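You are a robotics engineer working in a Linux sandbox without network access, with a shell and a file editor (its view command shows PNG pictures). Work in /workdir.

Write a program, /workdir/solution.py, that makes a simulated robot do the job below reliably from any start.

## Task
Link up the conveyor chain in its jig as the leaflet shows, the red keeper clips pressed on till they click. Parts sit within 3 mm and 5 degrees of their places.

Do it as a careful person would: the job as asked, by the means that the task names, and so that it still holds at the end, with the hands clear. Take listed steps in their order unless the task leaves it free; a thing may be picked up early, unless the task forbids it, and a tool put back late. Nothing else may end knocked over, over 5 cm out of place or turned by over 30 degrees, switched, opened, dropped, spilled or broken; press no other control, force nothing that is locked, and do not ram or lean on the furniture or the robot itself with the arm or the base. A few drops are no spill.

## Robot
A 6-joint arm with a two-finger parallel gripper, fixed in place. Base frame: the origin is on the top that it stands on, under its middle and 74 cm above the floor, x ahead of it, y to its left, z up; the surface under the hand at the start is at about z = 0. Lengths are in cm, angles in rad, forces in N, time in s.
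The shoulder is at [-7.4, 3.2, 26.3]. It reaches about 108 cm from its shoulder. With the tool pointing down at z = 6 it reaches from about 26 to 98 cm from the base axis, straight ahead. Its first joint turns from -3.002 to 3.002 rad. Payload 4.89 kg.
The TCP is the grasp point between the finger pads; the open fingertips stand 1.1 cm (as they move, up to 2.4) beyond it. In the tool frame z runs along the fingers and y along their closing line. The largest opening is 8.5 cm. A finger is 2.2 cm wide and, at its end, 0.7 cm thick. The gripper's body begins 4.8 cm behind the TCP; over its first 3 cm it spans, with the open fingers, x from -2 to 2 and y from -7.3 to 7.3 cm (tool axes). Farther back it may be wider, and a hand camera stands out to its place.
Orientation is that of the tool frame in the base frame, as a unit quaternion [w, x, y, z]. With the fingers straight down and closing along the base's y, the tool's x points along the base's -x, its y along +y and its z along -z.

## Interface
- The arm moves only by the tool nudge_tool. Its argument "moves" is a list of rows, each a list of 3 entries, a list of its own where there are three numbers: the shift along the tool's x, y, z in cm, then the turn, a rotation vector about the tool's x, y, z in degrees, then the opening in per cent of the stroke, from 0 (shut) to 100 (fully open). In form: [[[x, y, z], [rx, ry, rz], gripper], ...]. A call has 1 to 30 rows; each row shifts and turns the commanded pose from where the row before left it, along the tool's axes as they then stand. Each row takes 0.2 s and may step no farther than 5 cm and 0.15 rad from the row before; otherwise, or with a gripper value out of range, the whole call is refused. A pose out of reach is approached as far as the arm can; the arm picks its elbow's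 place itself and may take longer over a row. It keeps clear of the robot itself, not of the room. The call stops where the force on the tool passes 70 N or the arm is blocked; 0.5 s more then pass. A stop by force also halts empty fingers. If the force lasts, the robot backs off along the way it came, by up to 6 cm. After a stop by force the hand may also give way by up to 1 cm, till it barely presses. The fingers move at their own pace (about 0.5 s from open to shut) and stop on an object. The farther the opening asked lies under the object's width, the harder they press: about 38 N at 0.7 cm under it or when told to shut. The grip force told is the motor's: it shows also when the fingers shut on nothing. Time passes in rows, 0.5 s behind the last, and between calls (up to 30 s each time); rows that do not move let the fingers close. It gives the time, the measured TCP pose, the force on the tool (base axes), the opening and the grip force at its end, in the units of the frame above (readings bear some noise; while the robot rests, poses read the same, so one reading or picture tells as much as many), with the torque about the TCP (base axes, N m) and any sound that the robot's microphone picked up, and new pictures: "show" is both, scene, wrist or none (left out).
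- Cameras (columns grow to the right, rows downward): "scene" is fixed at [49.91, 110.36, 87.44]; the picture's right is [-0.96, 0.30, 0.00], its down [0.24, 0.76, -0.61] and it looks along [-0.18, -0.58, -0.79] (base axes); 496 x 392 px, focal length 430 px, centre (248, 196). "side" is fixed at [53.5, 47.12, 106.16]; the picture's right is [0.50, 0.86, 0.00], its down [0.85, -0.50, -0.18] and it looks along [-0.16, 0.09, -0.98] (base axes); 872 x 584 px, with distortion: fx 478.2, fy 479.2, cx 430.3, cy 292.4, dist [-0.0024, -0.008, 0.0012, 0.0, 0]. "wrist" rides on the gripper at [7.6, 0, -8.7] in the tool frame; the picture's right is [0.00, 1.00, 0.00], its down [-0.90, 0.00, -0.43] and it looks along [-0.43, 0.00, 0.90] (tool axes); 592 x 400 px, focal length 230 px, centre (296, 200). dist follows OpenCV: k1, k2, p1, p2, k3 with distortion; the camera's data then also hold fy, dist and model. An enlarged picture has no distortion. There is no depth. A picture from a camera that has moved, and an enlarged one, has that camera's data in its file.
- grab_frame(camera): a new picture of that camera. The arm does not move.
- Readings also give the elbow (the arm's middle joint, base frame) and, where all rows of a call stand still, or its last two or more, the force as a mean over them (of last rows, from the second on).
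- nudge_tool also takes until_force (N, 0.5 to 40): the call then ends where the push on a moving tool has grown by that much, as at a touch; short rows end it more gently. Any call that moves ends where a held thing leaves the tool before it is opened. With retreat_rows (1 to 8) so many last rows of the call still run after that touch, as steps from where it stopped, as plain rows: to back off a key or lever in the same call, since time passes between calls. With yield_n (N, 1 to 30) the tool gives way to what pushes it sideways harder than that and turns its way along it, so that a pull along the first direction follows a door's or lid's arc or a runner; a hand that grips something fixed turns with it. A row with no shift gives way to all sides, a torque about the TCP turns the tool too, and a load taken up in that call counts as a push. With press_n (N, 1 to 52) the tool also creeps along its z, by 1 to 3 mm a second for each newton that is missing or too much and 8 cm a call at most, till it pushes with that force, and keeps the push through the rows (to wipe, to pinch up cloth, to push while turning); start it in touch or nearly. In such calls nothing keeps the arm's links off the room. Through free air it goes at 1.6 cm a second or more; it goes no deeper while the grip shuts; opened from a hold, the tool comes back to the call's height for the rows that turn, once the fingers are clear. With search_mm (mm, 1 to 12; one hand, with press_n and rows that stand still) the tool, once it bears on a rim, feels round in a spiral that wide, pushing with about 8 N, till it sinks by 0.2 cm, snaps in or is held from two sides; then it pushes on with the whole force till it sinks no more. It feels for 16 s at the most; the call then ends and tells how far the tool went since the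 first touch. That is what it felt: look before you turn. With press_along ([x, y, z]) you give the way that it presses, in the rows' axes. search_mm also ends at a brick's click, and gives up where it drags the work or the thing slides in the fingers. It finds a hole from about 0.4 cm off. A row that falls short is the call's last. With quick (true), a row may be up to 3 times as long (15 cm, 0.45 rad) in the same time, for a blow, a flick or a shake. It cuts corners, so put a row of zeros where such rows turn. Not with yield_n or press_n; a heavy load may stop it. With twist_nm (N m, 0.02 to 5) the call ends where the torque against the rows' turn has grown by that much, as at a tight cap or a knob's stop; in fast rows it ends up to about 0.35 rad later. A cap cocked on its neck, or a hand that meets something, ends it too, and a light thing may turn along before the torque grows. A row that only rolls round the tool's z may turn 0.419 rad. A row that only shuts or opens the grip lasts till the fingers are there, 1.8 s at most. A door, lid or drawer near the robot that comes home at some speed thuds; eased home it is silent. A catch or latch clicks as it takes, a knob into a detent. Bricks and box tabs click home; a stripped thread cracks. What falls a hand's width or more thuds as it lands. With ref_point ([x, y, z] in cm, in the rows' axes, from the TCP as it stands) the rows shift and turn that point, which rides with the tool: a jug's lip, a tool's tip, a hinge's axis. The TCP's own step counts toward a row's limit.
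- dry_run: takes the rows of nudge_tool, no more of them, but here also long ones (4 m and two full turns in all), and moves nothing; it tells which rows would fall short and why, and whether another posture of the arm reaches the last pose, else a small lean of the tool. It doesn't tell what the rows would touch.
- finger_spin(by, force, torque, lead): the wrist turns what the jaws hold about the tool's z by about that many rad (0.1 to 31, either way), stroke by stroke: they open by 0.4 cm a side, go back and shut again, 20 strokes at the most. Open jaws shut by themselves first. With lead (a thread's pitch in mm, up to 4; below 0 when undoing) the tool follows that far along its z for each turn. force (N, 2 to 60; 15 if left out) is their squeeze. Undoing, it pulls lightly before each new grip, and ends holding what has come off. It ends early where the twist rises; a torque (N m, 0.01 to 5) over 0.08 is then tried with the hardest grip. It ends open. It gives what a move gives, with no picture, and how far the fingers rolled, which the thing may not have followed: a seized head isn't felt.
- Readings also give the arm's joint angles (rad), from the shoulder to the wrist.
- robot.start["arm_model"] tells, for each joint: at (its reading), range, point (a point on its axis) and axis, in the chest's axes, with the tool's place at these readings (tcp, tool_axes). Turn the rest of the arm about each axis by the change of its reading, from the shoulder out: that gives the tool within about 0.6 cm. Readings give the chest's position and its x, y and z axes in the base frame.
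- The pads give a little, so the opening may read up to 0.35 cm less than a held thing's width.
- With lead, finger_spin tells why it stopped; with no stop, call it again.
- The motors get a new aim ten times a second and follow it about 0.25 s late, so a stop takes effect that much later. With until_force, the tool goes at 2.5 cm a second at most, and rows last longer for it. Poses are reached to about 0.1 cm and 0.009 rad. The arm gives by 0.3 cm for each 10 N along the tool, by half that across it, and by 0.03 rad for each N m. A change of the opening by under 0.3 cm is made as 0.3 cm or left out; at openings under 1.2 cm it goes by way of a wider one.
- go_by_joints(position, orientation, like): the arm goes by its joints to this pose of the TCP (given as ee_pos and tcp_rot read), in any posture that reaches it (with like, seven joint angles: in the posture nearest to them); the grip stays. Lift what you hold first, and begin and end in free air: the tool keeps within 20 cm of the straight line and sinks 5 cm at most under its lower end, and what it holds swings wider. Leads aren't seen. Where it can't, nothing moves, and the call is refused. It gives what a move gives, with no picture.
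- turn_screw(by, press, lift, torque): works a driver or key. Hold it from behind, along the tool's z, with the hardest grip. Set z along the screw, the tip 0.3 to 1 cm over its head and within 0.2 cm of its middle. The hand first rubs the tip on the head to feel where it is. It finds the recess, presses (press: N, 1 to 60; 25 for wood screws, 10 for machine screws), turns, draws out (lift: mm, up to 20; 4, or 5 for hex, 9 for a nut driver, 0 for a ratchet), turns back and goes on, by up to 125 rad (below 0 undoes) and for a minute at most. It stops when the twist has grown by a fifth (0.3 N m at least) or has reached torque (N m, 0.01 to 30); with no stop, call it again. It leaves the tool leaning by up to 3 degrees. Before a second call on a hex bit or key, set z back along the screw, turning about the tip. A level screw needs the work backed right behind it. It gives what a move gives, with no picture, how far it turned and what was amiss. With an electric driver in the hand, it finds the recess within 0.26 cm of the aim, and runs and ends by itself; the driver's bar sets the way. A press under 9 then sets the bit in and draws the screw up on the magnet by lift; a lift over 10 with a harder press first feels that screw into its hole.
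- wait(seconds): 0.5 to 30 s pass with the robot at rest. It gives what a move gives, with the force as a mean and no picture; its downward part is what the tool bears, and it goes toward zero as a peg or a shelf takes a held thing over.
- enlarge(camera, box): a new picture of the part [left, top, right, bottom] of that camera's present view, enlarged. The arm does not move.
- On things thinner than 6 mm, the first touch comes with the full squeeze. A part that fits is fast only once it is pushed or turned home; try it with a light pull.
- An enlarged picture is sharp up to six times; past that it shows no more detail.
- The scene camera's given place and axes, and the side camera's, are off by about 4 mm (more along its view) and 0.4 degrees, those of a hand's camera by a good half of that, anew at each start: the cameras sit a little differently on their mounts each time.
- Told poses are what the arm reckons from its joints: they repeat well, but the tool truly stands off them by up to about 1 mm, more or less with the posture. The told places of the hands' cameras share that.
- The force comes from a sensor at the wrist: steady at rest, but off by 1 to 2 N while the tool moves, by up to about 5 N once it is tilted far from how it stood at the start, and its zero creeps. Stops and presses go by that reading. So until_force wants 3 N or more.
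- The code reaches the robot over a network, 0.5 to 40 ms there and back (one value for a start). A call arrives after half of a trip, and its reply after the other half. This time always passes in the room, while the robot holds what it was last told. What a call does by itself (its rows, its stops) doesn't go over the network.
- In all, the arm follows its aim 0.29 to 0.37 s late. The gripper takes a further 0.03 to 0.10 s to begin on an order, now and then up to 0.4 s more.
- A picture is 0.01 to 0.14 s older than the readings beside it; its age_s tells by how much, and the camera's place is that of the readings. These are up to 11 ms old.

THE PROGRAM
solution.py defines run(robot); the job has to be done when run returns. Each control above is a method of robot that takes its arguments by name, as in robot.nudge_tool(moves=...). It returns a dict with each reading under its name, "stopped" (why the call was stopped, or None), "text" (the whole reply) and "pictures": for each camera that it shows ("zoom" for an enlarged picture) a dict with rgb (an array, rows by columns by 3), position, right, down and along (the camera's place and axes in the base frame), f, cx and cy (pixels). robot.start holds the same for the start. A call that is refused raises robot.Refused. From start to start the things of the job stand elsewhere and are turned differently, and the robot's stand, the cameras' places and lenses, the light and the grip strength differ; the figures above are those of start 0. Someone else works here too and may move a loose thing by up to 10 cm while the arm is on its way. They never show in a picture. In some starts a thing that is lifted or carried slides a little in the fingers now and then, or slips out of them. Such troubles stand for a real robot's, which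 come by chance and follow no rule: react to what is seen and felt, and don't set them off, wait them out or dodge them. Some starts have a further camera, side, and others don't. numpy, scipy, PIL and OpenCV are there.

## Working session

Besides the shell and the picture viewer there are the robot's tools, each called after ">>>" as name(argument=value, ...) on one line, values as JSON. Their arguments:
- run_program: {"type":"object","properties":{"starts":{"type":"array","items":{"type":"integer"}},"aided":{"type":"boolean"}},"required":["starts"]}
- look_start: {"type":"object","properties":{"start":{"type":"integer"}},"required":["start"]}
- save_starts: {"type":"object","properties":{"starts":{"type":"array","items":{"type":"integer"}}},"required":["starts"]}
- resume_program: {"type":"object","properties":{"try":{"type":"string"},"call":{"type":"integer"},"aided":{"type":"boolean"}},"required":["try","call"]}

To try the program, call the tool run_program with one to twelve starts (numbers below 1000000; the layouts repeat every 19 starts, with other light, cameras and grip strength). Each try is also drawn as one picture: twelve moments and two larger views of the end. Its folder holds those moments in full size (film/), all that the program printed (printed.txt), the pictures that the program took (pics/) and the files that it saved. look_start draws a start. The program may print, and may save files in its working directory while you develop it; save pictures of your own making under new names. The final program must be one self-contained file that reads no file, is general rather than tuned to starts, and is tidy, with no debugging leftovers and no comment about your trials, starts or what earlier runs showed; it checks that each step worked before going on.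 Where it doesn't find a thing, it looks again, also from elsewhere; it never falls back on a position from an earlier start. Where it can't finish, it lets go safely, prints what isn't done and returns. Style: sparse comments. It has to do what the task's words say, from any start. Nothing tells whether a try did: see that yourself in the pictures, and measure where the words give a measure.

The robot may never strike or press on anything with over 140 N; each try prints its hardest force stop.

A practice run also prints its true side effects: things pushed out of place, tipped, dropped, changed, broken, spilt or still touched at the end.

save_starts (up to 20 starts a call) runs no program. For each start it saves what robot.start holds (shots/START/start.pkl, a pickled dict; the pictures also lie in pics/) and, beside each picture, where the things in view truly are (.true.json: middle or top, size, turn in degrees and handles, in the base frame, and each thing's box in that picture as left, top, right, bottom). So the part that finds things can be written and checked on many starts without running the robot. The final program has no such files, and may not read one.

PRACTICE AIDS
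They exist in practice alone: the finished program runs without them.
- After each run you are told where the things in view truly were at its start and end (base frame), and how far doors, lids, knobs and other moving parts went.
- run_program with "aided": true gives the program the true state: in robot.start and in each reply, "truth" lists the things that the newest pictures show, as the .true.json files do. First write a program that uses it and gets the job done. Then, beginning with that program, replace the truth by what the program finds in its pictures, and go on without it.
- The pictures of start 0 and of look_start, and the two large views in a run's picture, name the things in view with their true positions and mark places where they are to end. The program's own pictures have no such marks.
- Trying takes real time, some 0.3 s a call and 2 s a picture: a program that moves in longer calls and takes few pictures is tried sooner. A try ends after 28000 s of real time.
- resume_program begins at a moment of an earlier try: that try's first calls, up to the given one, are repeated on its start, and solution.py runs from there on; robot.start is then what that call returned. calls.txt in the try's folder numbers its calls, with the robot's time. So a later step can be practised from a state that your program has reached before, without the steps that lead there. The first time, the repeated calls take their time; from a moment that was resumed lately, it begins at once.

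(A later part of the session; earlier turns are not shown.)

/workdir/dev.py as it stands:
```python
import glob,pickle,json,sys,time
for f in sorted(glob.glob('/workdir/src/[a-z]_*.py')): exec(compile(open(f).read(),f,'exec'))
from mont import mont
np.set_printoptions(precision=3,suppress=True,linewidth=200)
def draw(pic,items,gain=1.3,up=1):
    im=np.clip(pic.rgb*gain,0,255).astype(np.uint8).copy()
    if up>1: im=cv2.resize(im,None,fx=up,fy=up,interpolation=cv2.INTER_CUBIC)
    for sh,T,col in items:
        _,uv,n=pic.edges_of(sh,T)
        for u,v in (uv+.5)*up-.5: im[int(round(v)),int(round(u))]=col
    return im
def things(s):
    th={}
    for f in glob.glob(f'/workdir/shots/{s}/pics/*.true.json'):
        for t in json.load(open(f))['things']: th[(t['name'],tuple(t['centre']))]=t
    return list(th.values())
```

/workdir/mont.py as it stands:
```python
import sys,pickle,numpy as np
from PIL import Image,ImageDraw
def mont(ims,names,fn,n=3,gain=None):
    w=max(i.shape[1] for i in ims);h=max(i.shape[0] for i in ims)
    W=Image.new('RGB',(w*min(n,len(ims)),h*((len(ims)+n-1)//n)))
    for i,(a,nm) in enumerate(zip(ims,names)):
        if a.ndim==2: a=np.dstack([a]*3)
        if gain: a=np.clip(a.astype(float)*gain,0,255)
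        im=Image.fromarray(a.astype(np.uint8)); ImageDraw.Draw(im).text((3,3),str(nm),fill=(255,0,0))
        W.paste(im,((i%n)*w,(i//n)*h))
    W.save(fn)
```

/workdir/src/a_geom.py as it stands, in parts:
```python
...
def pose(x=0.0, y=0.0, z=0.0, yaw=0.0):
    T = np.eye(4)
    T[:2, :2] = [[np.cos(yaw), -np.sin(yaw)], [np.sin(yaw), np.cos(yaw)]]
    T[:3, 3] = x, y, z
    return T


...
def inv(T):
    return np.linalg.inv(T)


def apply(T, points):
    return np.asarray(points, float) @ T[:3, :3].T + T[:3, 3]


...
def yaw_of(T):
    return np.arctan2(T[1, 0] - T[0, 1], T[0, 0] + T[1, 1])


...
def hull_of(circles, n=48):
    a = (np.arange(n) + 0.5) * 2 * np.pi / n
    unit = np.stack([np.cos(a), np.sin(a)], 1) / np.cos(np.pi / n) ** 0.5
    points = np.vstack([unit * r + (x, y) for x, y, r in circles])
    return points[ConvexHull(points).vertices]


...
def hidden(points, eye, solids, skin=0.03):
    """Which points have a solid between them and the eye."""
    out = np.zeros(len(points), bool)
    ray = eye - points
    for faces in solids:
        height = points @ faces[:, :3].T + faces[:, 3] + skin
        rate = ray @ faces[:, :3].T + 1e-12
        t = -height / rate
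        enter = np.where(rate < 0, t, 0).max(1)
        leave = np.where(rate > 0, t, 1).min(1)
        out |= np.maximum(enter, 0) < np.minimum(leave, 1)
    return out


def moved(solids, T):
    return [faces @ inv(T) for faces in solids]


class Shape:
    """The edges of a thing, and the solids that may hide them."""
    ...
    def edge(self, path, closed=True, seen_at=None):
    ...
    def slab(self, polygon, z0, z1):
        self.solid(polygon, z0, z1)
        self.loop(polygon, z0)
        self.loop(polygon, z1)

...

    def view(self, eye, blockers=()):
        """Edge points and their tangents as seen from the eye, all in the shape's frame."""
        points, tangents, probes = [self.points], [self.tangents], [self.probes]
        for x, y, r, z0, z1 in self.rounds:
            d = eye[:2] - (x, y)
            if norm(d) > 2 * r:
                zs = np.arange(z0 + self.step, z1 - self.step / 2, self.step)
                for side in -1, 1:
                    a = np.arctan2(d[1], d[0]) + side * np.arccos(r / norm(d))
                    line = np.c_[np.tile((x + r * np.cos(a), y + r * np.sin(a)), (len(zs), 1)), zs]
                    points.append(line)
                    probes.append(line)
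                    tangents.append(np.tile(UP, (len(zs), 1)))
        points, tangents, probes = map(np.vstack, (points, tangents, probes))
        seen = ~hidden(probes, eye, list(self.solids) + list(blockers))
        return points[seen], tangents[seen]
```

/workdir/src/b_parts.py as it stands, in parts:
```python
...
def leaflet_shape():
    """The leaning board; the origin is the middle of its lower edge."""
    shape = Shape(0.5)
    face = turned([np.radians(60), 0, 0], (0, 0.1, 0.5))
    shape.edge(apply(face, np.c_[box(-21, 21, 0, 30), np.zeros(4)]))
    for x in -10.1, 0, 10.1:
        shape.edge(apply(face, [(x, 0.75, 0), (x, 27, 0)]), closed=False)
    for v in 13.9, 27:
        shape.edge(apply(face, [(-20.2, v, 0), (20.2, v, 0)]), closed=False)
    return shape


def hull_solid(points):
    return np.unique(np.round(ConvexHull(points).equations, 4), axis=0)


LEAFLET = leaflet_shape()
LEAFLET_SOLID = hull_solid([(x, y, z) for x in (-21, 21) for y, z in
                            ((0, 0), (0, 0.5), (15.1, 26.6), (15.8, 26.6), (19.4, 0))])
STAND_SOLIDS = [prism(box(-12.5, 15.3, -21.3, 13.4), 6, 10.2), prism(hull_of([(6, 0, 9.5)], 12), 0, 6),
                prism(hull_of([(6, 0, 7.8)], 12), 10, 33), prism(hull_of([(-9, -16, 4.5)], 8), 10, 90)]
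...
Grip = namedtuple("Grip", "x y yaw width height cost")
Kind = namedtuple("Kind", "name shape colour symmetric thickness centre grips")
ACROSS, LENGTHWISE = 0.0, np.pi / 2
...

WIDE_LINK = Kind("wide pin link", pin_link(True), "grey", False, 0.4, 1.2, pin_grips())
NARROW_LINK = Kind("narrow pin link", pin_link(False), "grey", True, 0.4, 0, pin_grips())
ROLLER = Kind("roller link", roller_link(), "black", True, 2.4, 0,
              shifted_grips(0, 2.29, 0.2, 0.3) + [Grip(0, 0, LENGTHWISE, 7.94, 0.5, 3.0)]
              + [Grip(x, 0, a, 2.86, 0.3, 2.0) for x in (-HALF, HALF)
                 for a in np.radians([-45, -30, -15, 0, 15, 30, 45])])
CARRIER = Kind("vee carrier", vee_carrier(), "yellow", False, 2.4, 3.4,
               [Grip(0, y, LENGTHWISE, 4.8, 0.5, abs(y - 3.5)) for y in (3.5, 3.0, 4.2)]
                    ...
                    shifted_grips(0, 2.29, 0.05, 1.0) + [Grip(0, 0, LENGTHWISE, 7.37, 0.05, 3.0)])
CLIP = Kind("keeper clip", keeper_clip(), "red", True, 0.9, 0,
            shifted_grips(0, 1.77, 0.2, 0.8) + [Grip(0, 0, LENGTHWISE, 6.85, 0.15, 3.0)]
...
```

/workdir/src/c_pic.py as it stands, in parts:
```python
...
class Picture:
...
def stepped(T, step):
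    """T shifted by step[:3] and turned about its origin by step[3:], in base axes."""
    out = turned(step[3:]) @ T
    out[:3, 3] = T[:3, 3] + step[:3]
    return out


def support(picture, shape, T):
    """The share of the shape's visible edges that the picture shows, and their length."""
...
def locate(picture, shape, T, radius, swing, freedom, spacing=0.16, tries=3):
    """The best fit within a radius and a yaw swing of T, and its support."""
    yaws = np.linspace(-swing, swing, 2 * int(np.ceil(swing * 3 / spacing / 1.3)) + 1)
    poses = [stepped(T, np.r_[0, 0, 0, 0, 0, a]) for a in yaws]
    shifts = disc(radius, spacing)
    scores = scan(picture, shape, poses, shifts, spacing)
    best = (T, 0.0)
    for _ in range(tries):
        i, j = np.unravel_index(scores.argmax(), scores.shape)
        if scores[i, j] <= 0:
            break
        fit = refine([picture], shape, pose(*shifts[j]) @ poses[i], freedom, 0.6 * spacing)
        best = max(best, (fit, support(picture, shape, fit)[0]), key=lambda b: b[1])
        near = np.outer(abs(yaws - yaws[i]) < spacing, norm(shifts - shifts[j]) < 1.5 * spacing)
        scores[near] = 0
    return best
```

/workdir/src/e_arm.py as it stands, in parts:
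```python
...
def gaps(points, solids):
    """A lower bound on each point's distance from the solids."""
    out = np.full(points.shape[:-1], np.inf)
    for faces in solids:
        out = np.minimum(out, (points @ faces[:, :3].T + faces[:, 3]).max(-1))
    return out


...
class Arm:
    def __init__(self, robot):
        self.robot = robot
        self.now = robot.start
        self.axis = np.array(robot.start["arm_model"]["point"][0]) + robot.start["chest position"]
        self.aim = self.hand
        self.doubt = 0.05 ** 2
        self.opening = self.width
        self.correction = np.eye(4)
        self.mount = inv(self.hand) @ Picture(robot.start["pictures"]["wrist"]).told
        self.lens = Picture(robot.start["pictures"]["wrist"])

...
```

```bash
cd /workdir && cat fitgeom.py util.py t1.py t2.py t3.py solution.py; ls tmp pics shots/0 shots/0/pics; cat shots/0/pics/*wrist.true.json | head -c 3000
```

```text
exec(open('src/a_geom.py').read()); exec(open('src/c_pic.py').read())
import pickle
from mont import mont
def draw(pic,items,gain=1.3,up=1):
    im=np.clip(pic.rgb*gain,0,255).astype(np.uint8).copy()
    if up>1: im=cv2.resize(im,None,fx=up,fy=up,interpolation=cv2.INTER_CUBIC)
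    for sh,T,col in items:
        _,uv,n=pic.edges_of(sh,T)
        for u,v in (uv+.5)*up-.5: im[int(round(v)),int(round(u))]=col
    return im
def jig(p):
    s=Shape(0.2)
    s.slab(box(-p['L'],p['L'],p['y0'],p['y1']),0,1.2)
    for x,y in ((-2*PITCH,p['pw']),(0,-p['pn']),(2*PITCH,p['pw'])):
        s.loop(box(x-p['px'],x+p['px'],p['pn'],y),1.2)
    for x in -1,1:
        s.pin(x*3.5*PITCH,0,p['r'],1.2,2.6,p['c'])
        s.loop(hull_of([(x*p['sx'],p['sy'],p['sr'])]),p['sz'])
    return s
def bundle(pics,make,p,names,T,free,cam=True,slack=.15):
    C=np.eye(4)
    for reach in np.r_[np.geomspace(slack,.015,10),[.015]*4]:
        rows=[];rhs=[];ws=[]
        sh=make(p)
        for pic in pics:
            pic.T=pic.told@C
            pts,uv,nr=pic.edges_of(sh,T)
            width=max(.7,reach*pic.scale(T[:3,3]))
            off,w=match(*crossings(pic,uv,nr,2.5*width,fine_sigma(pic,T)),width)
            A=[((pic.project(apply(stepped(T,d),pts))-uv)*nr).sum(1)*1e3 for d in 1e-3*np.eye(6)[free]]
            if cam:
                for d in 1e-3*np.eye(6):
                    A.append(((pic.pixels(apply(inv(pic.T@turned(d[3:],d[:3]))@T,pts))-uv)*nr).sum(1)*1e3)
            from scipy.spatial import cKDTree
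            for nme in names:
                q=dict(p);q[nme]+=.004
                s2=make(q); s2s=s2.step
                P2,T2=s2.view(apply(inv(T),pic.eye))
                dd,i=cKDTree(P2).query(pts)
                foot=P2[i]+T2[i]*((pts-P2[i])*T2[i]).sum(1)[:,None]
                a=((pic.project(apply(T,foot))-uv)*nr).sum(1)/.004
                a[norm(foot-pts)>.012]=0
                A.append(a)
            rows.append(np.stack(A,1));rhs.append(off);ws.append(w)
        A=np.vstack(rows);b=np.concatenate(rhs);w=np.concatenate(ws)
        x=np.linalg.solve(A.T@(A*w[:,None])+np.eye(A.shape[1])*20,A.T@(w*b))
        d=np.zeros(6);d[free]=x[:len(free)];T=stepped(T,d);k=len(free)
        if cam: C=C@turned(x[k+3:k+6],x[k:k+3]);k+=6
        for nme,v in zip(names,x[k:]): p[nme]+=v
    print('rms',np.sqrt((w*b*b).sum()/w.sum()),'w',w.mean())
    return T,C,p
if __name__=='__main__':
    v=pickle.load(open('runs/006_start12/out.pkl','rb'))
    pics=[Picture(c) for c,*_ in v]
    p=dict(L=20.52,y0=-3.5,y1=6.55,pw=3.6,pn=-1.2,px=3.75,r=.38,c=.12,sx=19.3,sy=5.3,sr=.45,sz=1.3)
    T,C,p=bundle(pics,jig,p,['L','y0','y1','pw','px','r','sx','sy','sr','sz'],pose(55.05,-12.2,0,0),[0,1,2,3,4,5],slack=.25)
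    print(np.round(T,4),np.round(C[:3,3],3),np.degrees(rotvec_of(C)),{k:round(x,3) for k,x in p.items()})
    sh=jig(p)
    for pic in pics:
        T2=refine([pic],sh,T,[1,1,0,0,0,.1],.08);T3=refine([pic],sh,T,[1,1,1,0,0,.1],.08)
        print(np.round(T2[:3,3]-T[:3,3],3),round(yaw_of(T2)-yaw_of(T),4),np.round(T3[:3,3]-T[:3,3],3),support(pic,sh,T2))
    mont([draw(pics[i],[(sh,T,(255,0,0))],up=2)[100:700,200:1100] for i in (8,9,11,13)],range(4),'tmp/a.png',2)
    pickle.dump(C,open('tmp/C12.pkl','wb'))
import numpy as np, cv2, pickle
from mont import mont
from lib0 import *
def ortho(c,ctr,yaw,z,w,h,s):
    u,v=np.meshgrid((np.arange(int(w*s))+.5)/s-w/2,h/2-(np.arange(int(h*s))+.5)/s)
    X=np.stack([ctr[0]+u*np.cos(yaw)-v*np.sin(yaw),ctr[1]+u*np.sin(yaw)+v*np.cos(yaw),0*u+z],-1)
    q=(proj(c,X)-.5).astype(np.float32)
    return cv2.remap(c['rgb'],q[...,0],q[...,1],cv2.INTER_CUBIC)
def grid(im,w,h,s,step=1):
    im=im.copy()
    for i in np.arange(-20,20.01,step):
        for j in np.arange(-20,20.01,step):
            x=int(round((i+w/2)*s));y=int(round((h/2-j)*s))
            cv2.drawMarker(im,(x,y),(255,0,255) if (i or j) else (0,255,0),cv2.MARKER_CROSS,7,1)
    return im
exec(open('dev.py').read())
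J={}
for s in range(19):
    d=pickle.load(open(f'shots/{s}/start.pkl','rb'))
    pics=[Picture(p) for p in d['pictures'].values()]
    t=time.time()
    g=guess_jig(pics); g1=guess_jig(pics[:1])
    T,sc=locate(pics[2],JIG,g[0],2,.06,[2,2,0,0,0,.1],spacing=.5)
    J[s]=T
    print(s,len(g),g[0][:2,3],round(np.degrees(yaw_of(g[0]))),g1[0][:2,3],T[:2,3],round(np.degrees(yaw_of(T)),1),round(sc,2),round(time.time()-t,1),'robot',apply(inv(T),[0,0,0])[:2],d['pictures']['side']['dist'][:2])
pickle.dump(J,open('tmp/J.pkl','wb'))
im=np.full((1000,1500,3),255,np.uint8)
def px(p): return (int(750+p[0]*10),int(420-p[1]*10))
for o in JIG_OUTLINE,RACK_OUTLINE: cv2.polylines(im,[np.array([px(p) for p in o])],True,(0,0,0))
col={'wide pin link':(120,120,120),'narrow pin link':(0,200,200),'wide side plate':(0,0,255),'narrow side plate':(0,0,255),'black roller link':(0,0,0),'yellow vee carrier':(220,180,0),'red keeper clip':(255,0,0),'leaflet':(0,200,0)}
for s in range(19):
    for t in things(s):
        T=inv(J[s])@pose(*t['centre'],np.radians(t['yaw'])); a,b,_=np.array(t['size'])/2
        cv2.polylines(im,[np.array([px(p) for p in apply(T,np.c_[box(-a,a,-b,b),np.zeros(4)])])],True,col[t['name']])
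        cv2.putText(im,str(s),px(T[:2,3]),0,.35,col[t['name']])
    cv2.circle(im,px(apply(inv(J[s]),[6,0,0])),8,(255,0,255));cv2.line(im,px(apply(inv(J[s]),[6,0,0])),px(apply(inv(J[s]),[0,0,0])),(255,0,255)); cv2.putText(im,str(s),px(apply(inv(J[s]),[6,s*.7-6,0])),0,.4,(255,0,255))
cv2.imwrite('tmp/a.png',im[...,::-1])
exec(open('fitgeom.py').read().split("if __name__")[0])
exec(open('dev.py').read())
d=pickle.load(open('runs/008_start12/out.pkl','rb'))
ims=[]
for a in 58,60,62:
  L=pose(51.2,18.6,0,np.radians(-1))@pose(0,-9.65,0.2)@turned([np.radians(a),0,0])
  for k in 'leaf4','leaf3':
    pic=Picture(d[k][0])
    if k=='leaf3':
        s=Shape(.3)
        for y in 0,14,28,30.4: s.edge(apply(turned([np.radians(a),0,0]),[(-21,y,0),(21,y,0)]),False)
        for x in -21,21: s.edge(apply(turned([np.radians(a),0,0]),[(x,0,0),(x,30.4,0)]),False)
        s.loop(box(-21,21,0,19.3),-.2)
        ims.append(draw(pic,[(s,pose(51.2,18.6,0,np.radians(-1))@pose(0,-9.65,0.2),(255,0,0))],up=2)[300:,400:900]);continue
    im,_=plan_view(pic,L,np.arange(-24,24,.08),np.arange(35,-3,-.08),0)
    im=im.astype(np.uint8).copy()
    for i in range(-20,21,5):
        for j in range(0,35,5): cv2.circle(im,(int((i+24)/.08),int((35-j)/.08)),2,(255,0,255),-1)
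    ims.append(im)
mont(ims[::2]+ims[1::2],range(6),'tmp/a.png',3)
exec(open('dev.py').read())
class R: pass
r=R(); r.start=pickle.load(open('shots/12/start.pkl','rb'))
a=Arm(r)
v=pickle.load(open('runs/006_start12/out.pkl','rb'))
for c,p,Rm,j in v[:8]:
    H=np.eye(4);H[:3,:3]=Rm;H[:3,3]=p;H=H@FLIP
    m,roll,b=a.posture(H); print(j,m,roll,euler_of(H))
print(len(hand_points(3,.35)),len(hand_points(3,1)))
d=pickle.load(open('runs/008_start12/out.pkl','rb'))
ims=[]
for k in 'front100w','front60w','front30w':
    c,p,Rm,w=d[k];H=np.eye(4);H[:3,:3]=Rm;H[:3,3]=p;H=H@FLIP
    pic=Picture(c); im=np.clip(pic.rgb*1.5,0,255).astype(np.uint8).copy()
    for h in hand_hulls(w)[:-1]:
        cv2.polylines(im,[cv2.convexHull(np.clip(pic.project(apply(H,h)),-3000,3000).astype(np.int32))],True,(0,255,0))
    ims.append(im)
mont(ims,range(3),'tmp/a.png')
import numpy as np, pickle
from scipy.spatial.transform import Rotation as Rot
def qR(q): return Rot.from_quat([q[1],q[2],q[3],q[0]]).as_matrix()
def Rz(a): return Rot.from_euler('z',a).as_matrix()
DOWN=np.diag([-1.,1,-1])
def down(yaw,pitch=0): return Rz(yaw)@DOWN@Rot.from_euler('y',pitch).as_matrix()
CAM=np.array([7.6,0,-8.7])
class Arm:
    def __init__(s,robot):
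        s.r=robot; s.last=robot.start; s.g=100
    @property
    def p(s): return np.array(s.last['ee_pos'])
    @property
    def R(s): return qR(s.last['tcp_rot'])
    def go(s,p,R=None,g=None,step=4.,**kw):
        p=np.array(p,float); R=s.R if R is None else R
        if g is not None: s.g=g
        p0,R0=s.p,s.R
        rv=Rot.from_matrix(R0.T@R).as_rotvec()
        n=int(max(1,np.ceil(np.linalg.norm(p-p0)/step),np.ceil(np.linalg.norm(rv)/0.14)))
        rows=[]
        for i in range(n):
            Ri=R0@Rot.from_rotvec(rv*i/n).as_matrix()
            rows.append([list(map(float,Ri.T@(p-p0)/n)),list(map(float,np.degrees(rv/n))),float(s.g)])
        for i in range(0,n,30):
            s.last=s.r.nudge_tool(moves=rows[i:i+30],**kw)
        return s.last
    def zoom(s,X,z):
        c=s.r.grab_frame(camera='wrist')['pictures']['wrist']
        u,v=proj(c,X)
        w,h=296/z,200/z
        u=np.clip(u,w,592-w);v=np.clip(v,h,400-h)
        return s.r.enlarge(camera='wrist',box=[float(u-w),float(v-h),float(u+w),float(v+h)])['pictures']['zoom']
def proj(c,X):
    d=np.array(X)-c['position']
    z=d@c['along']
    return np.stack([c['cx']+c['f']*(d@c['right'])/z,c['cy']+c['f']*(d@c['down'])/z],-1)
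def run(robot):
    a=Arm(robot)
    R=down(np.pi)
    a.go([45,-5,20],down(-np.pi/2))
    R=a.R
    for z in 2.5,6,10,14,20,30:
        for x in 25,27,29,31,33:
            d=R.T@(np.array([x,0,z])-a.p)
            r=robot.dry_run(moves=[[list(map(float,d)),[0,0,0],100]])
            print(z,x,r['text'].replace('\n',' | '))
    print({k:v for k,v in r.items()})
pics:

shots/0:
pics
start.pkl

shots/0/pics:
000_scene.json
000_scene.png
000_scene.true.json
000_side.json
000_side.png
000_side.true.json
000_wrist.json
000_wrist.png
000_wrist.true.json

tmp:
C12.pkl
J.pkl
a.png
b.png
c.png
scene0.png
scene1.png
wrist0.png
wrist1.png
{"time_s": 0.0, "things": [{"name": "wide pin link", "centre": [40.3, 24.8, 2.1], "size": [7.4, 4.7, 4.2], "yaw": 160.0, "tilt": 0, "foot_top_z": [0.0, 4.2], "box": [90, 291, 123, 315]}, {"name": "wide side plate", "centre": [9.3, 44.2, 1.4], "size": [7.4, 4.7, 0.4], "yaw": 96.0, "tilt": 0, "foot_top_z": [1.2, 1.6], "box": [140, 145, 188, 179]}, {"name": "narrow pin link", "centre": [30.6, 37.2, 2.1], "size": [7.4, 2.3, 4.2], "yaw": 59.0, "tilt": 0, "foot_top_z": [0.0, 4.2], "box": [128, 256, 165, 278]}, {"name": "narrow side plate", "centre": [10.2, 55.0, 1.4], "size": [7.4, 2.3, 0.4], "yaw": 90.0, "tilt": 0, "foot_top_z": [1.2, 1.6], "box": [209, 160, 258, 175]}, {"name": "wide pin link", "centre": [5.9, 24.4, 2.1], "size": [7.4, 4.7, 4.2], "yaw": -95.0, "tilt": 0, "foot_top_z": [0.0, 4.2], "box": [0, 120, 50, 156]}, {"name": "wide side plate", "centre": [9.0, 65.5, 1.4], "size": [7.4, 4.7, 0.4], "yaw": 90.0, "tilt": 0, "foot_top_z": [1.2, 1.6], "box": [278, 143, 327, 175]}, {"name": "black roller link", "centre": [32.7, 85.9, 1.2], "size": [7.9, 2.9, 2.4], "yaw": -165.0, "tilt": 0, "foot_top_z": [0.0, 2.4]}, {"name": "black roller link", "centre":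 [39.4, 62.5, 1.2], "size": [7.9, 2.9, 2.4], "yaw": 39.0, "tilt": 0, "foot_top_z": [0.0, 2.4], "box": [271, 287, 302, 318]}, {"name": "black roller link", "centre": [41.1, 71.9, 1.2], "size": [7.9, 2.9, 2.4], "yaw": 173.0, "tilt": 0, "foot_top_z": [0.0, 2.4], "box": [323, 291, 342, 325]}, {"name": "black roller link", "centre": [6.5, 75.8, 1.2], "size": [7.9, 2.9, 2.4], "yaw": -158.0, "tilt": 0, "foot_top_z": [0.0, 2.4], "box": [358, 114, 389, 169]}, {"name": "yellow vee carrier", "centre": [16.3, 29.4, 1.2], "size": [4.8, 4.0, 2.4], "yaw": -134.0, "tilt": 0, "foot_top_z": [0.0, 2.4], "box": [57, 183, 107, 223]}, {"name": "yellow vee carrier", "centre": [31.8, 75.7, 1.2], "size": [4.8, 4.0, 2.4], "yaw": -75.0, "tilt": 0, "foot_top_z": [0.0, 2.4], "box": [339, 260, 370, 289]}, {"name": "red keeper clip", "centre": [32.4, 52.6, 0.5], "size": [6.9, 1.8, 0.9], "yaw": 24.0, "tilt": 0, "foot_top_z": [0.0, 0.9], "box": [224, 260, 248, 288]}, {"name": "red keeper clip", "centre": [38.3, 35.3, 0.5], "size": [6.9, 1.8, 0.9], "yaw": 83.0, "tilt": 0, "foot_top_z": [0.0, 0.9]}, {"name": "red keeper clip", "centre": [20.5, 82.3, 0.5], "size": [6.9, 1.8, 0.9], "yaw": 45.0, "tilt": 0, "foot_top_z": [0.0, 0.9], "box": [384, 207, 412, 236]}, {"name": "leaflet", "centre": [-11.0, 54.6, 13.3], "size": [42.0, 19.3, 26.5], "yaw": 89.0, "tilt": 0, "foot_top_z": [0.0, 26.5], "box": [0, 0, 428, 83]}]}
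```

View /workdir/start0/pics/000_side.png

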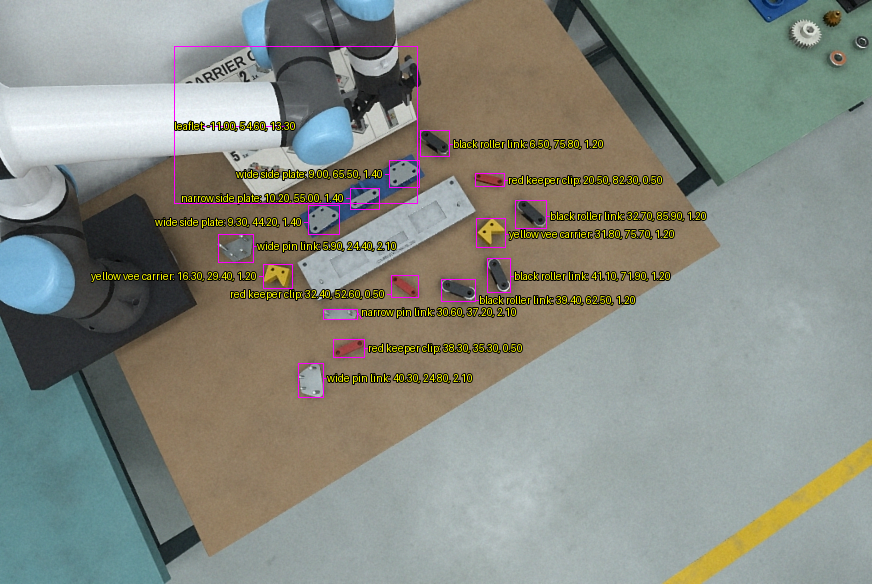

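View /workdir/start0/pics/000_wrist.png

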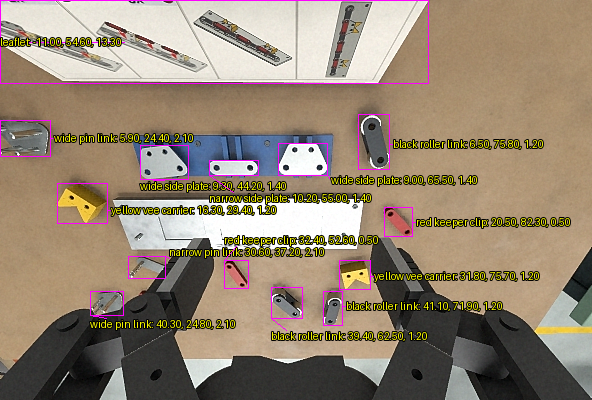

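View /workdir/start0/pics/000_scene.png

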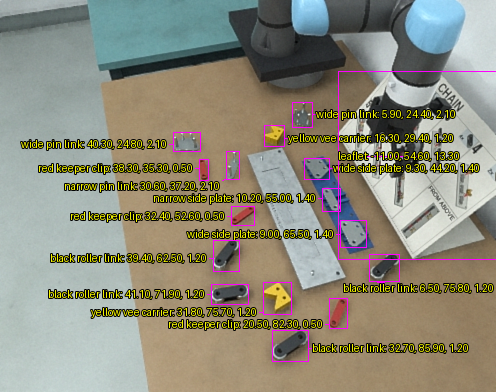

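```bash
cd /workdir && python - <<'E'
import re
s=open('src/a_geom.py').read()
s=s.replace('''    def view(self, eye, blockers=()):''','''    def add(self, other, T):
        self.points = np.vstack([self.points, apply(T, other.points)])
        self.probes = np.vstack([self.probes, apply(T, other.probes)])
        self.tangents = np.vstack([self.tangents, other.tangents @ T[:3, :3].T])
        self.corners = np.vstack([self.corners, apply(T, other.corners)])
        self.solids += moved(other.solids, T)
        for x, y, r, z0, z1 in other.rounds:
            self.rounds.append((*apply(T, (x, y, 0))[:2], r, z0 + T[2, 3], z1 + T[2, 3]))

    @property
    def middle(self):
        return (self.corners.min(0) + self.corners.max(0)) / 2

    def view(self, eye, blockers=()):''')
s=s.replace('''    out = np.zeros(len(points), bool)
    ray = eye - points
    for faces in solids:
        height = points @ faces[:, :3].T + faces[:, 3] + skin
        rate = ray @ faces[:, :3].T + 1e-12
        t = -height / rate
        enter = np.where(rate < 0, t, 0).max(1)
        leave = np.where(rate > 0, t, 1).min(1)
        out |= np.maximum(enter, 0) < np.minimum(leave, 1)
    return out
''','''    out = np.zeros(len(points), bool)
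    for faces in solids:
        height = faces[:, :3] @ points.T + faces[:, 3:] + skin
        above = (faces[:, :3] @ eye + faces[:, 3] + skin)[:, None]
        some = np.flatnonzero(~out & (height[above[:, 0] > 0] <= 0).all(0))
        height = height[:, some]
        t = height / (height - above + 1e-12)
        out[some] = np.where(height > 0, t, 0).max(0) < np.where(above > 0, t, 1).min(0)
    return out
''')
open('src/a_geom.py','w').write(s)

s=open('src/b_parts.py').read()
s=s.replace('''    for v in 13.9, 27:
        shape.edge(apply(face, [(-20.2, v, 0), (20.2, v, 0)]), closed=False)
''','''    for v in 13.9, 27:
        shape.edge(apply(face, [(-20.2, v, 0), (20.2, v, 0)]), closed=False)
    shape.corners = np.array([(x, y, z) for x in (-21, 21) for y, z in
                              ((0, 0), (0, 0.5), (15.1, 26.6), (15.8, 26.6), (19.4, 0))])
''')
s=s.replace('''LEAFLET_SOLID = hull_solid([(x, y, z) for x in (-21, 21) for y, z in
                            ((0, 0), (0, 0.5), (15.1, 26.6), (15.8, 26.6), (19.4, 0))])
''','''LEAFLET_SOLID = hull_solid(LEAFLET.corners)
''')
s=s.replace('"name shape colour symmetric thickness centre grips"','"name shape colour symmetric grips"')
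s=s.replace('"grey", False, 0.4, 1.2, pin','"grey", False, pin').replace('"grey", True, 0.4, 0, pin','"grey", True, pin')
s=s.replace('"black", True, 2.4, 0,','"grey", True,').replace('"yellow", False, 2.4, 3.4,','"yellow", False,')
s=s.replace('"grey", False, 0.4, 1.2,\n','"grey", False,\n').replace('"grey", True, 0.4, 0,\n','"grey", True,\n').replace('"red", True, 0.9, 0,','"red", True,')
open('src/b_parts.py','w').write(s)

s=open('src/c_pic.py').read()
s=s.replace('''    poses = [stepped(T, np.r_[0, 0, 0, 0, 0, a]) for a in yaws]
''','''    pivot = pose(*apply(T, shape.middle))
    poses = [pivot @ pose(yaw=a) @ inv(pivot) @ T for a in yaws]
''')
open('src/c_pic.py','w').write(s)
E
cat > t4.py <<'E'
exec(open('dev.py').read())
# check the faster occlusion test against a brute-force one
rng=np.random.default_rng(0)
pts=rng.uniform(-4,4,(3000,3)); eye=np.array([7,3,12.])
h=hidden(pts,eye,ROLLER.shape.solids)
t=np.linspace(0,1,1500)[:,None,None]
b=(gaps(pts+t*(eye-pts),ROLLER.shape.solids)<-0.03).any(0)
print(h.sum(),b.sum(),(h!=b).sum())
J=pickle.load(open('tmp/J.pkl','rb'))
ims=[]
for s in range(19):
    d=pickle.load(open(f'shots/{s}/start.pkl','rb'))
    pics=[Picture(p) for p in d['pictures'].values()]
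    tr=[t for t in things(s) if t['name']=='leaflet'][0]
    L=inv(J[s])@pose(*tr['centre'][:2],0,np.radians(tr['yaw']))@pose(0,-9.65)
    out=[]
    t0=time.time()
    for p in pics:
        T,sc=locate(p,LEAFLET,J[s]@pose(2,22),12,.2,[2,2,0,0,0,.1],spacing=.7)
        E=inv(L)@inv(J[s])@T
        out.append(f'{E[0,3]:5.1f} {E[1,3]:5.1f} {np.degrees(yaw_of(E)):5.1f} s{sc:.2f} n{support(p,LEAFLET,T)[1]:.0f}')
    print(s,L[:2,3],round(np.degrees(yaw_of(L))),list(d['pictures']),' | '.join(out),round(time.time()-t0,1))
E
python t4.py
```

```text
904 904 0
0 [-0.558 23.739] -1 ['scene', 'wrist', 'side']  -0.2  -0.6   1.2 s0.38 n280 |  -0.3  -0.3   0.5 s0.85 n92 |   0.1   0.2   0.4 s0.27 n292 0.2Traceback (most recent call last):
  File "/workdir/t4.py", line 14, in <module>
    tr=[t for t in things(s) if t['name']=='leaflet'][0]
       ~~~~~~~~~~~~~~~~~~~~~~~~~~~~~~~~~~~~~~~~~~~~~~^^^
IndexError: list index out of range
```

```bash
cd /workdir && sed -i "s/    tr=\[t for t in things(s) if t\['name'\]=='leaflet'\]\[0\]/    tr=([t for t in things(s) if t['name']=='leaflet'] or [dict(centre=apply(J[s],[0,9.65,0]),yaw=np.degrees(yaw_of(J[s])))])[0]/" t4.py && python t4.py
```

```text
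904 904 0
0 [-0.558 23.739] -1 ['scene', 'wrist', 'side']  -0.2  -0.6   1.2 s0.38 n280 |  -0.3  -0.3   0.5 s0.85 n92 |   0.1   0.2   0.4 s0.27 n292 0.2
1 [0. 0.] 0 ['scene', 'wrist', 'side']   0.0  22.9   0.2 s0.53 n303 | -10.0  21.8  -0.8 s0.33 n87 |  -0.1  22.8  -0.1 s0.66 n300 0.2
2 [ 8.489 19.852] -1 ['scene', 'wrist', 'side']  -0.4  -1.0  -0.2 s0.54 n303 | -10.4  -0.2  -0.5 s0.54 n149 |  -0.3   0.1   0.0 s0.63 n246 0.2
3 [ 1.451 23.58 ] 0 ['scene', 'wrist', 'side']  -1.3   0.8   1.4 s0.50 n303 |   0.0   0.1  -0.1 s0.59 n266 |   0.4  -0.2   0.3 s0.55 n303 0.2
4 [-0. -0.] 0 ['scene', 'wrist', 'side']   1.4  24.5   1.4 s0.53 n267 |   1.8  23.9   0.6 s0.39 n193 |   1.4  24.3   1.3 s0.61 n278 0.2
5 [ 0.773 23.415] 2 ['scene', 'wrist', 'side']   0.5   0.0  -1.1 s0.46 n303 |   0.2  -0.5  -0.3 s0.68 n198 |  -0.1   0.2  -0.2 s0.39 n295 0.2
6 [0. 0.] 0 ['scene', 'wrist', 'side']  -4.2  24.1   0.1 s0.62 n300 |  -3.6  23.4   0.3 s0.68 n97 |  -3.7  24.1   0.3 s0.60 n303 0.2
7 [-0.031 22.936] 0 ['scene', 'wrist', 'side']   1.2  -1.0   0.2 s0.48 n303 |  -0.2  -0.3  -0.2 s0.52 n241 |   0.1  -0.2   0.2 s0.63 n198 0.2
8 [-0.143 22.258] -2 ['scene', 'wrist', 'side']   0.8  -0.5   0.3 s0.42 n303 |   0.8  -0.2   0.3 s0.41 n242 |  -0.1  -0.4   0.5 s0.57 n258 0.3
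9 [-0.  0.] 0 ['scene', 'wrist', 'side']  -1.1  21.6   0.8 s0.51 n303 |  -1.4  20.0   0.1 s0.28 n114 |  -1.1  19.5   0.3 s0.54 n303 0.2
10 [0. 0.] 0 ['scene', 'wrist', 'side']  -1.9  24.4   2.7 s0.47 n303 |   2.0  22.0  -0.0 s0.00 n0 |  -0.8  22.9   1.0 s0.66 n198 0.2
11 [ 0.906 19.967] 3 ['scene', 'wrist', 'side']   0.2   0.4  -1.7 s0.44 n303 |   0.1   0.4  -0.0 s0.60 n271 |   0.1  -0.2   0.1 s0.54 n210 0.2
12 [-3.859 21.122] -1 ['scene', 'wrist', 'side']   0.1  -0.1  -0.7 s0.49 n292 |  -0.1  -0.3  -0.2 s0.43 n242 |   0.1   0.7   0.1 s0.51 n284 0.2
13 [0. 0.] 0 ['scene', 'wrist', 'side']  11.2  24.5   1.5 s0.54 n266 |   0.8  23.1   1.5 s0.53 n100 |  10.1  23.6   1.3 s0.57 n256 0.2
14 [-0.  0.] 0 ['scene', 'wrist', 'side']  -1.6  23.6   0.3 s0.47 n303 |   2.1  19.3 -14.3 s0.19 n121 |  -2.0  23.2   0.1 s0.54 n303 0.2
15 [ 4.458 21.539] 3 ['scene', 'wrist', 'side']  -0.2  -0.5  -1.3 s0.45 n298 |  -0.0  -0.1  -0.6 s0.47 n242 |  -0.5   0.2  -0.2 s0.62 n264 0.2
16 [-0.  0.] 0 ['scene', 'wrist', 'side']   6.8  23.4  -0.7 s0.49 n303 |   6.7  23.6  -1.1 s0.89 n17 |   6.8  23.7  -0.3 s0.66 n212 0.2
17 [-4.84 23.28] 1 ['scene', 'wrist', 'side']  -0.7  -0.1   0.4 s0.53 n303 |  -0.3  -0.2  -0.4 s0.81 n173 |  -0.2  -0.1  -0.3 s0.44 n198 0.2
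18 [-0.  0.] 0 ['scene', 'wrist', 'side']  -2.2  23.1  -0.4 s0.54 n303 |  -1.9  24.1  -1.3 s0.48 n191 |  -1.6  23.8  -0.8 s0.68 n256 0.2
```

```bash
cd /workdir && cat > t5.py <<'E'
exec(open('dev.py').read())
J=pickle.load(open('tmp/J.pkl','rb'))
sh=Shape(.6); sh.slab(box(-12.5, 15.3, -21.3, 13.4), 6, 10.2); sh.slab(hull_of([(6, 0, 9.5)], 12), 0, 6)
W=Shape(.6); W.edge([(-60,44,0),(60,44,0)],False)
ims=[]
for s in (1,2,3,5,6,10,12,13,15,16,17,18):
    d=pickle.load(open(f'shots/{s}/start.pkl','rb'))
    p=Picture(d['pictures']['scene'])
    ims.append(draw(p,[(sh,np.eye(4),(255,0,255)),(W,J[s],(0,255,0))],gain=1.1))
    print(s,d['arm_model']['point'][0],d['chest position'],d['ee_pos'])
mont(ims,(1,2,3,5,6,10,12,13,15,16,17,18),'tmp/a.png',4)
E
python t5.py
```

```text
1 [6.0, 0.0, 0.0] [0.01, 0.01, 26.29] [38.52, -49.26, 29.54]
2 [6.0, 0.0, 0.0] [0.01, 0.0, 26.29] [47.27, -17.79, 29.01]
3 [6.0, 0.0, 0.0] [-0.02, -0.03, 26.33] [33.67, 33.32, 43.29]
5 [6.0, 0.0, 0.0] [-0.0, 0.03, 26.32] [0.23, 64.65, 35.15]
6 [6.0, 0.0, 0.0] [-0.0, 0.02, 26.28] [30.79, -37.6, 33.17]
10 [6.0, 0.0, 0.0] [-0.01, 0.01, 26.3] [41.33, 34.99, 30.1]
12 [6.0, 0.0, 0.0] [0.01, -0.0, 26.31] [52.78, 16.32, 32.81]
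13 [6.0, 0.0, 0.0] [-0.01, 0.01, 26.29] [37.94, -34.74, 28.61]
15 [6.0, 0.0, 0.0] [0.0, -0.0, 26.3] [50.04, -6.04, 30.66]
16 [6.0, 0.0, 0.0] [-0.0, -0.0, 26.29] [58.13, -7.74, 26.39]
17 [6.0, 0.0, 0.0] [0.01, -0.01, 26.29] [-7.46, 56.51, 29.39]
18 [6.0, 0.0, 0.0] [-0.0, 0.0, 26.3] [38.54, -19.86, 30.38]
```

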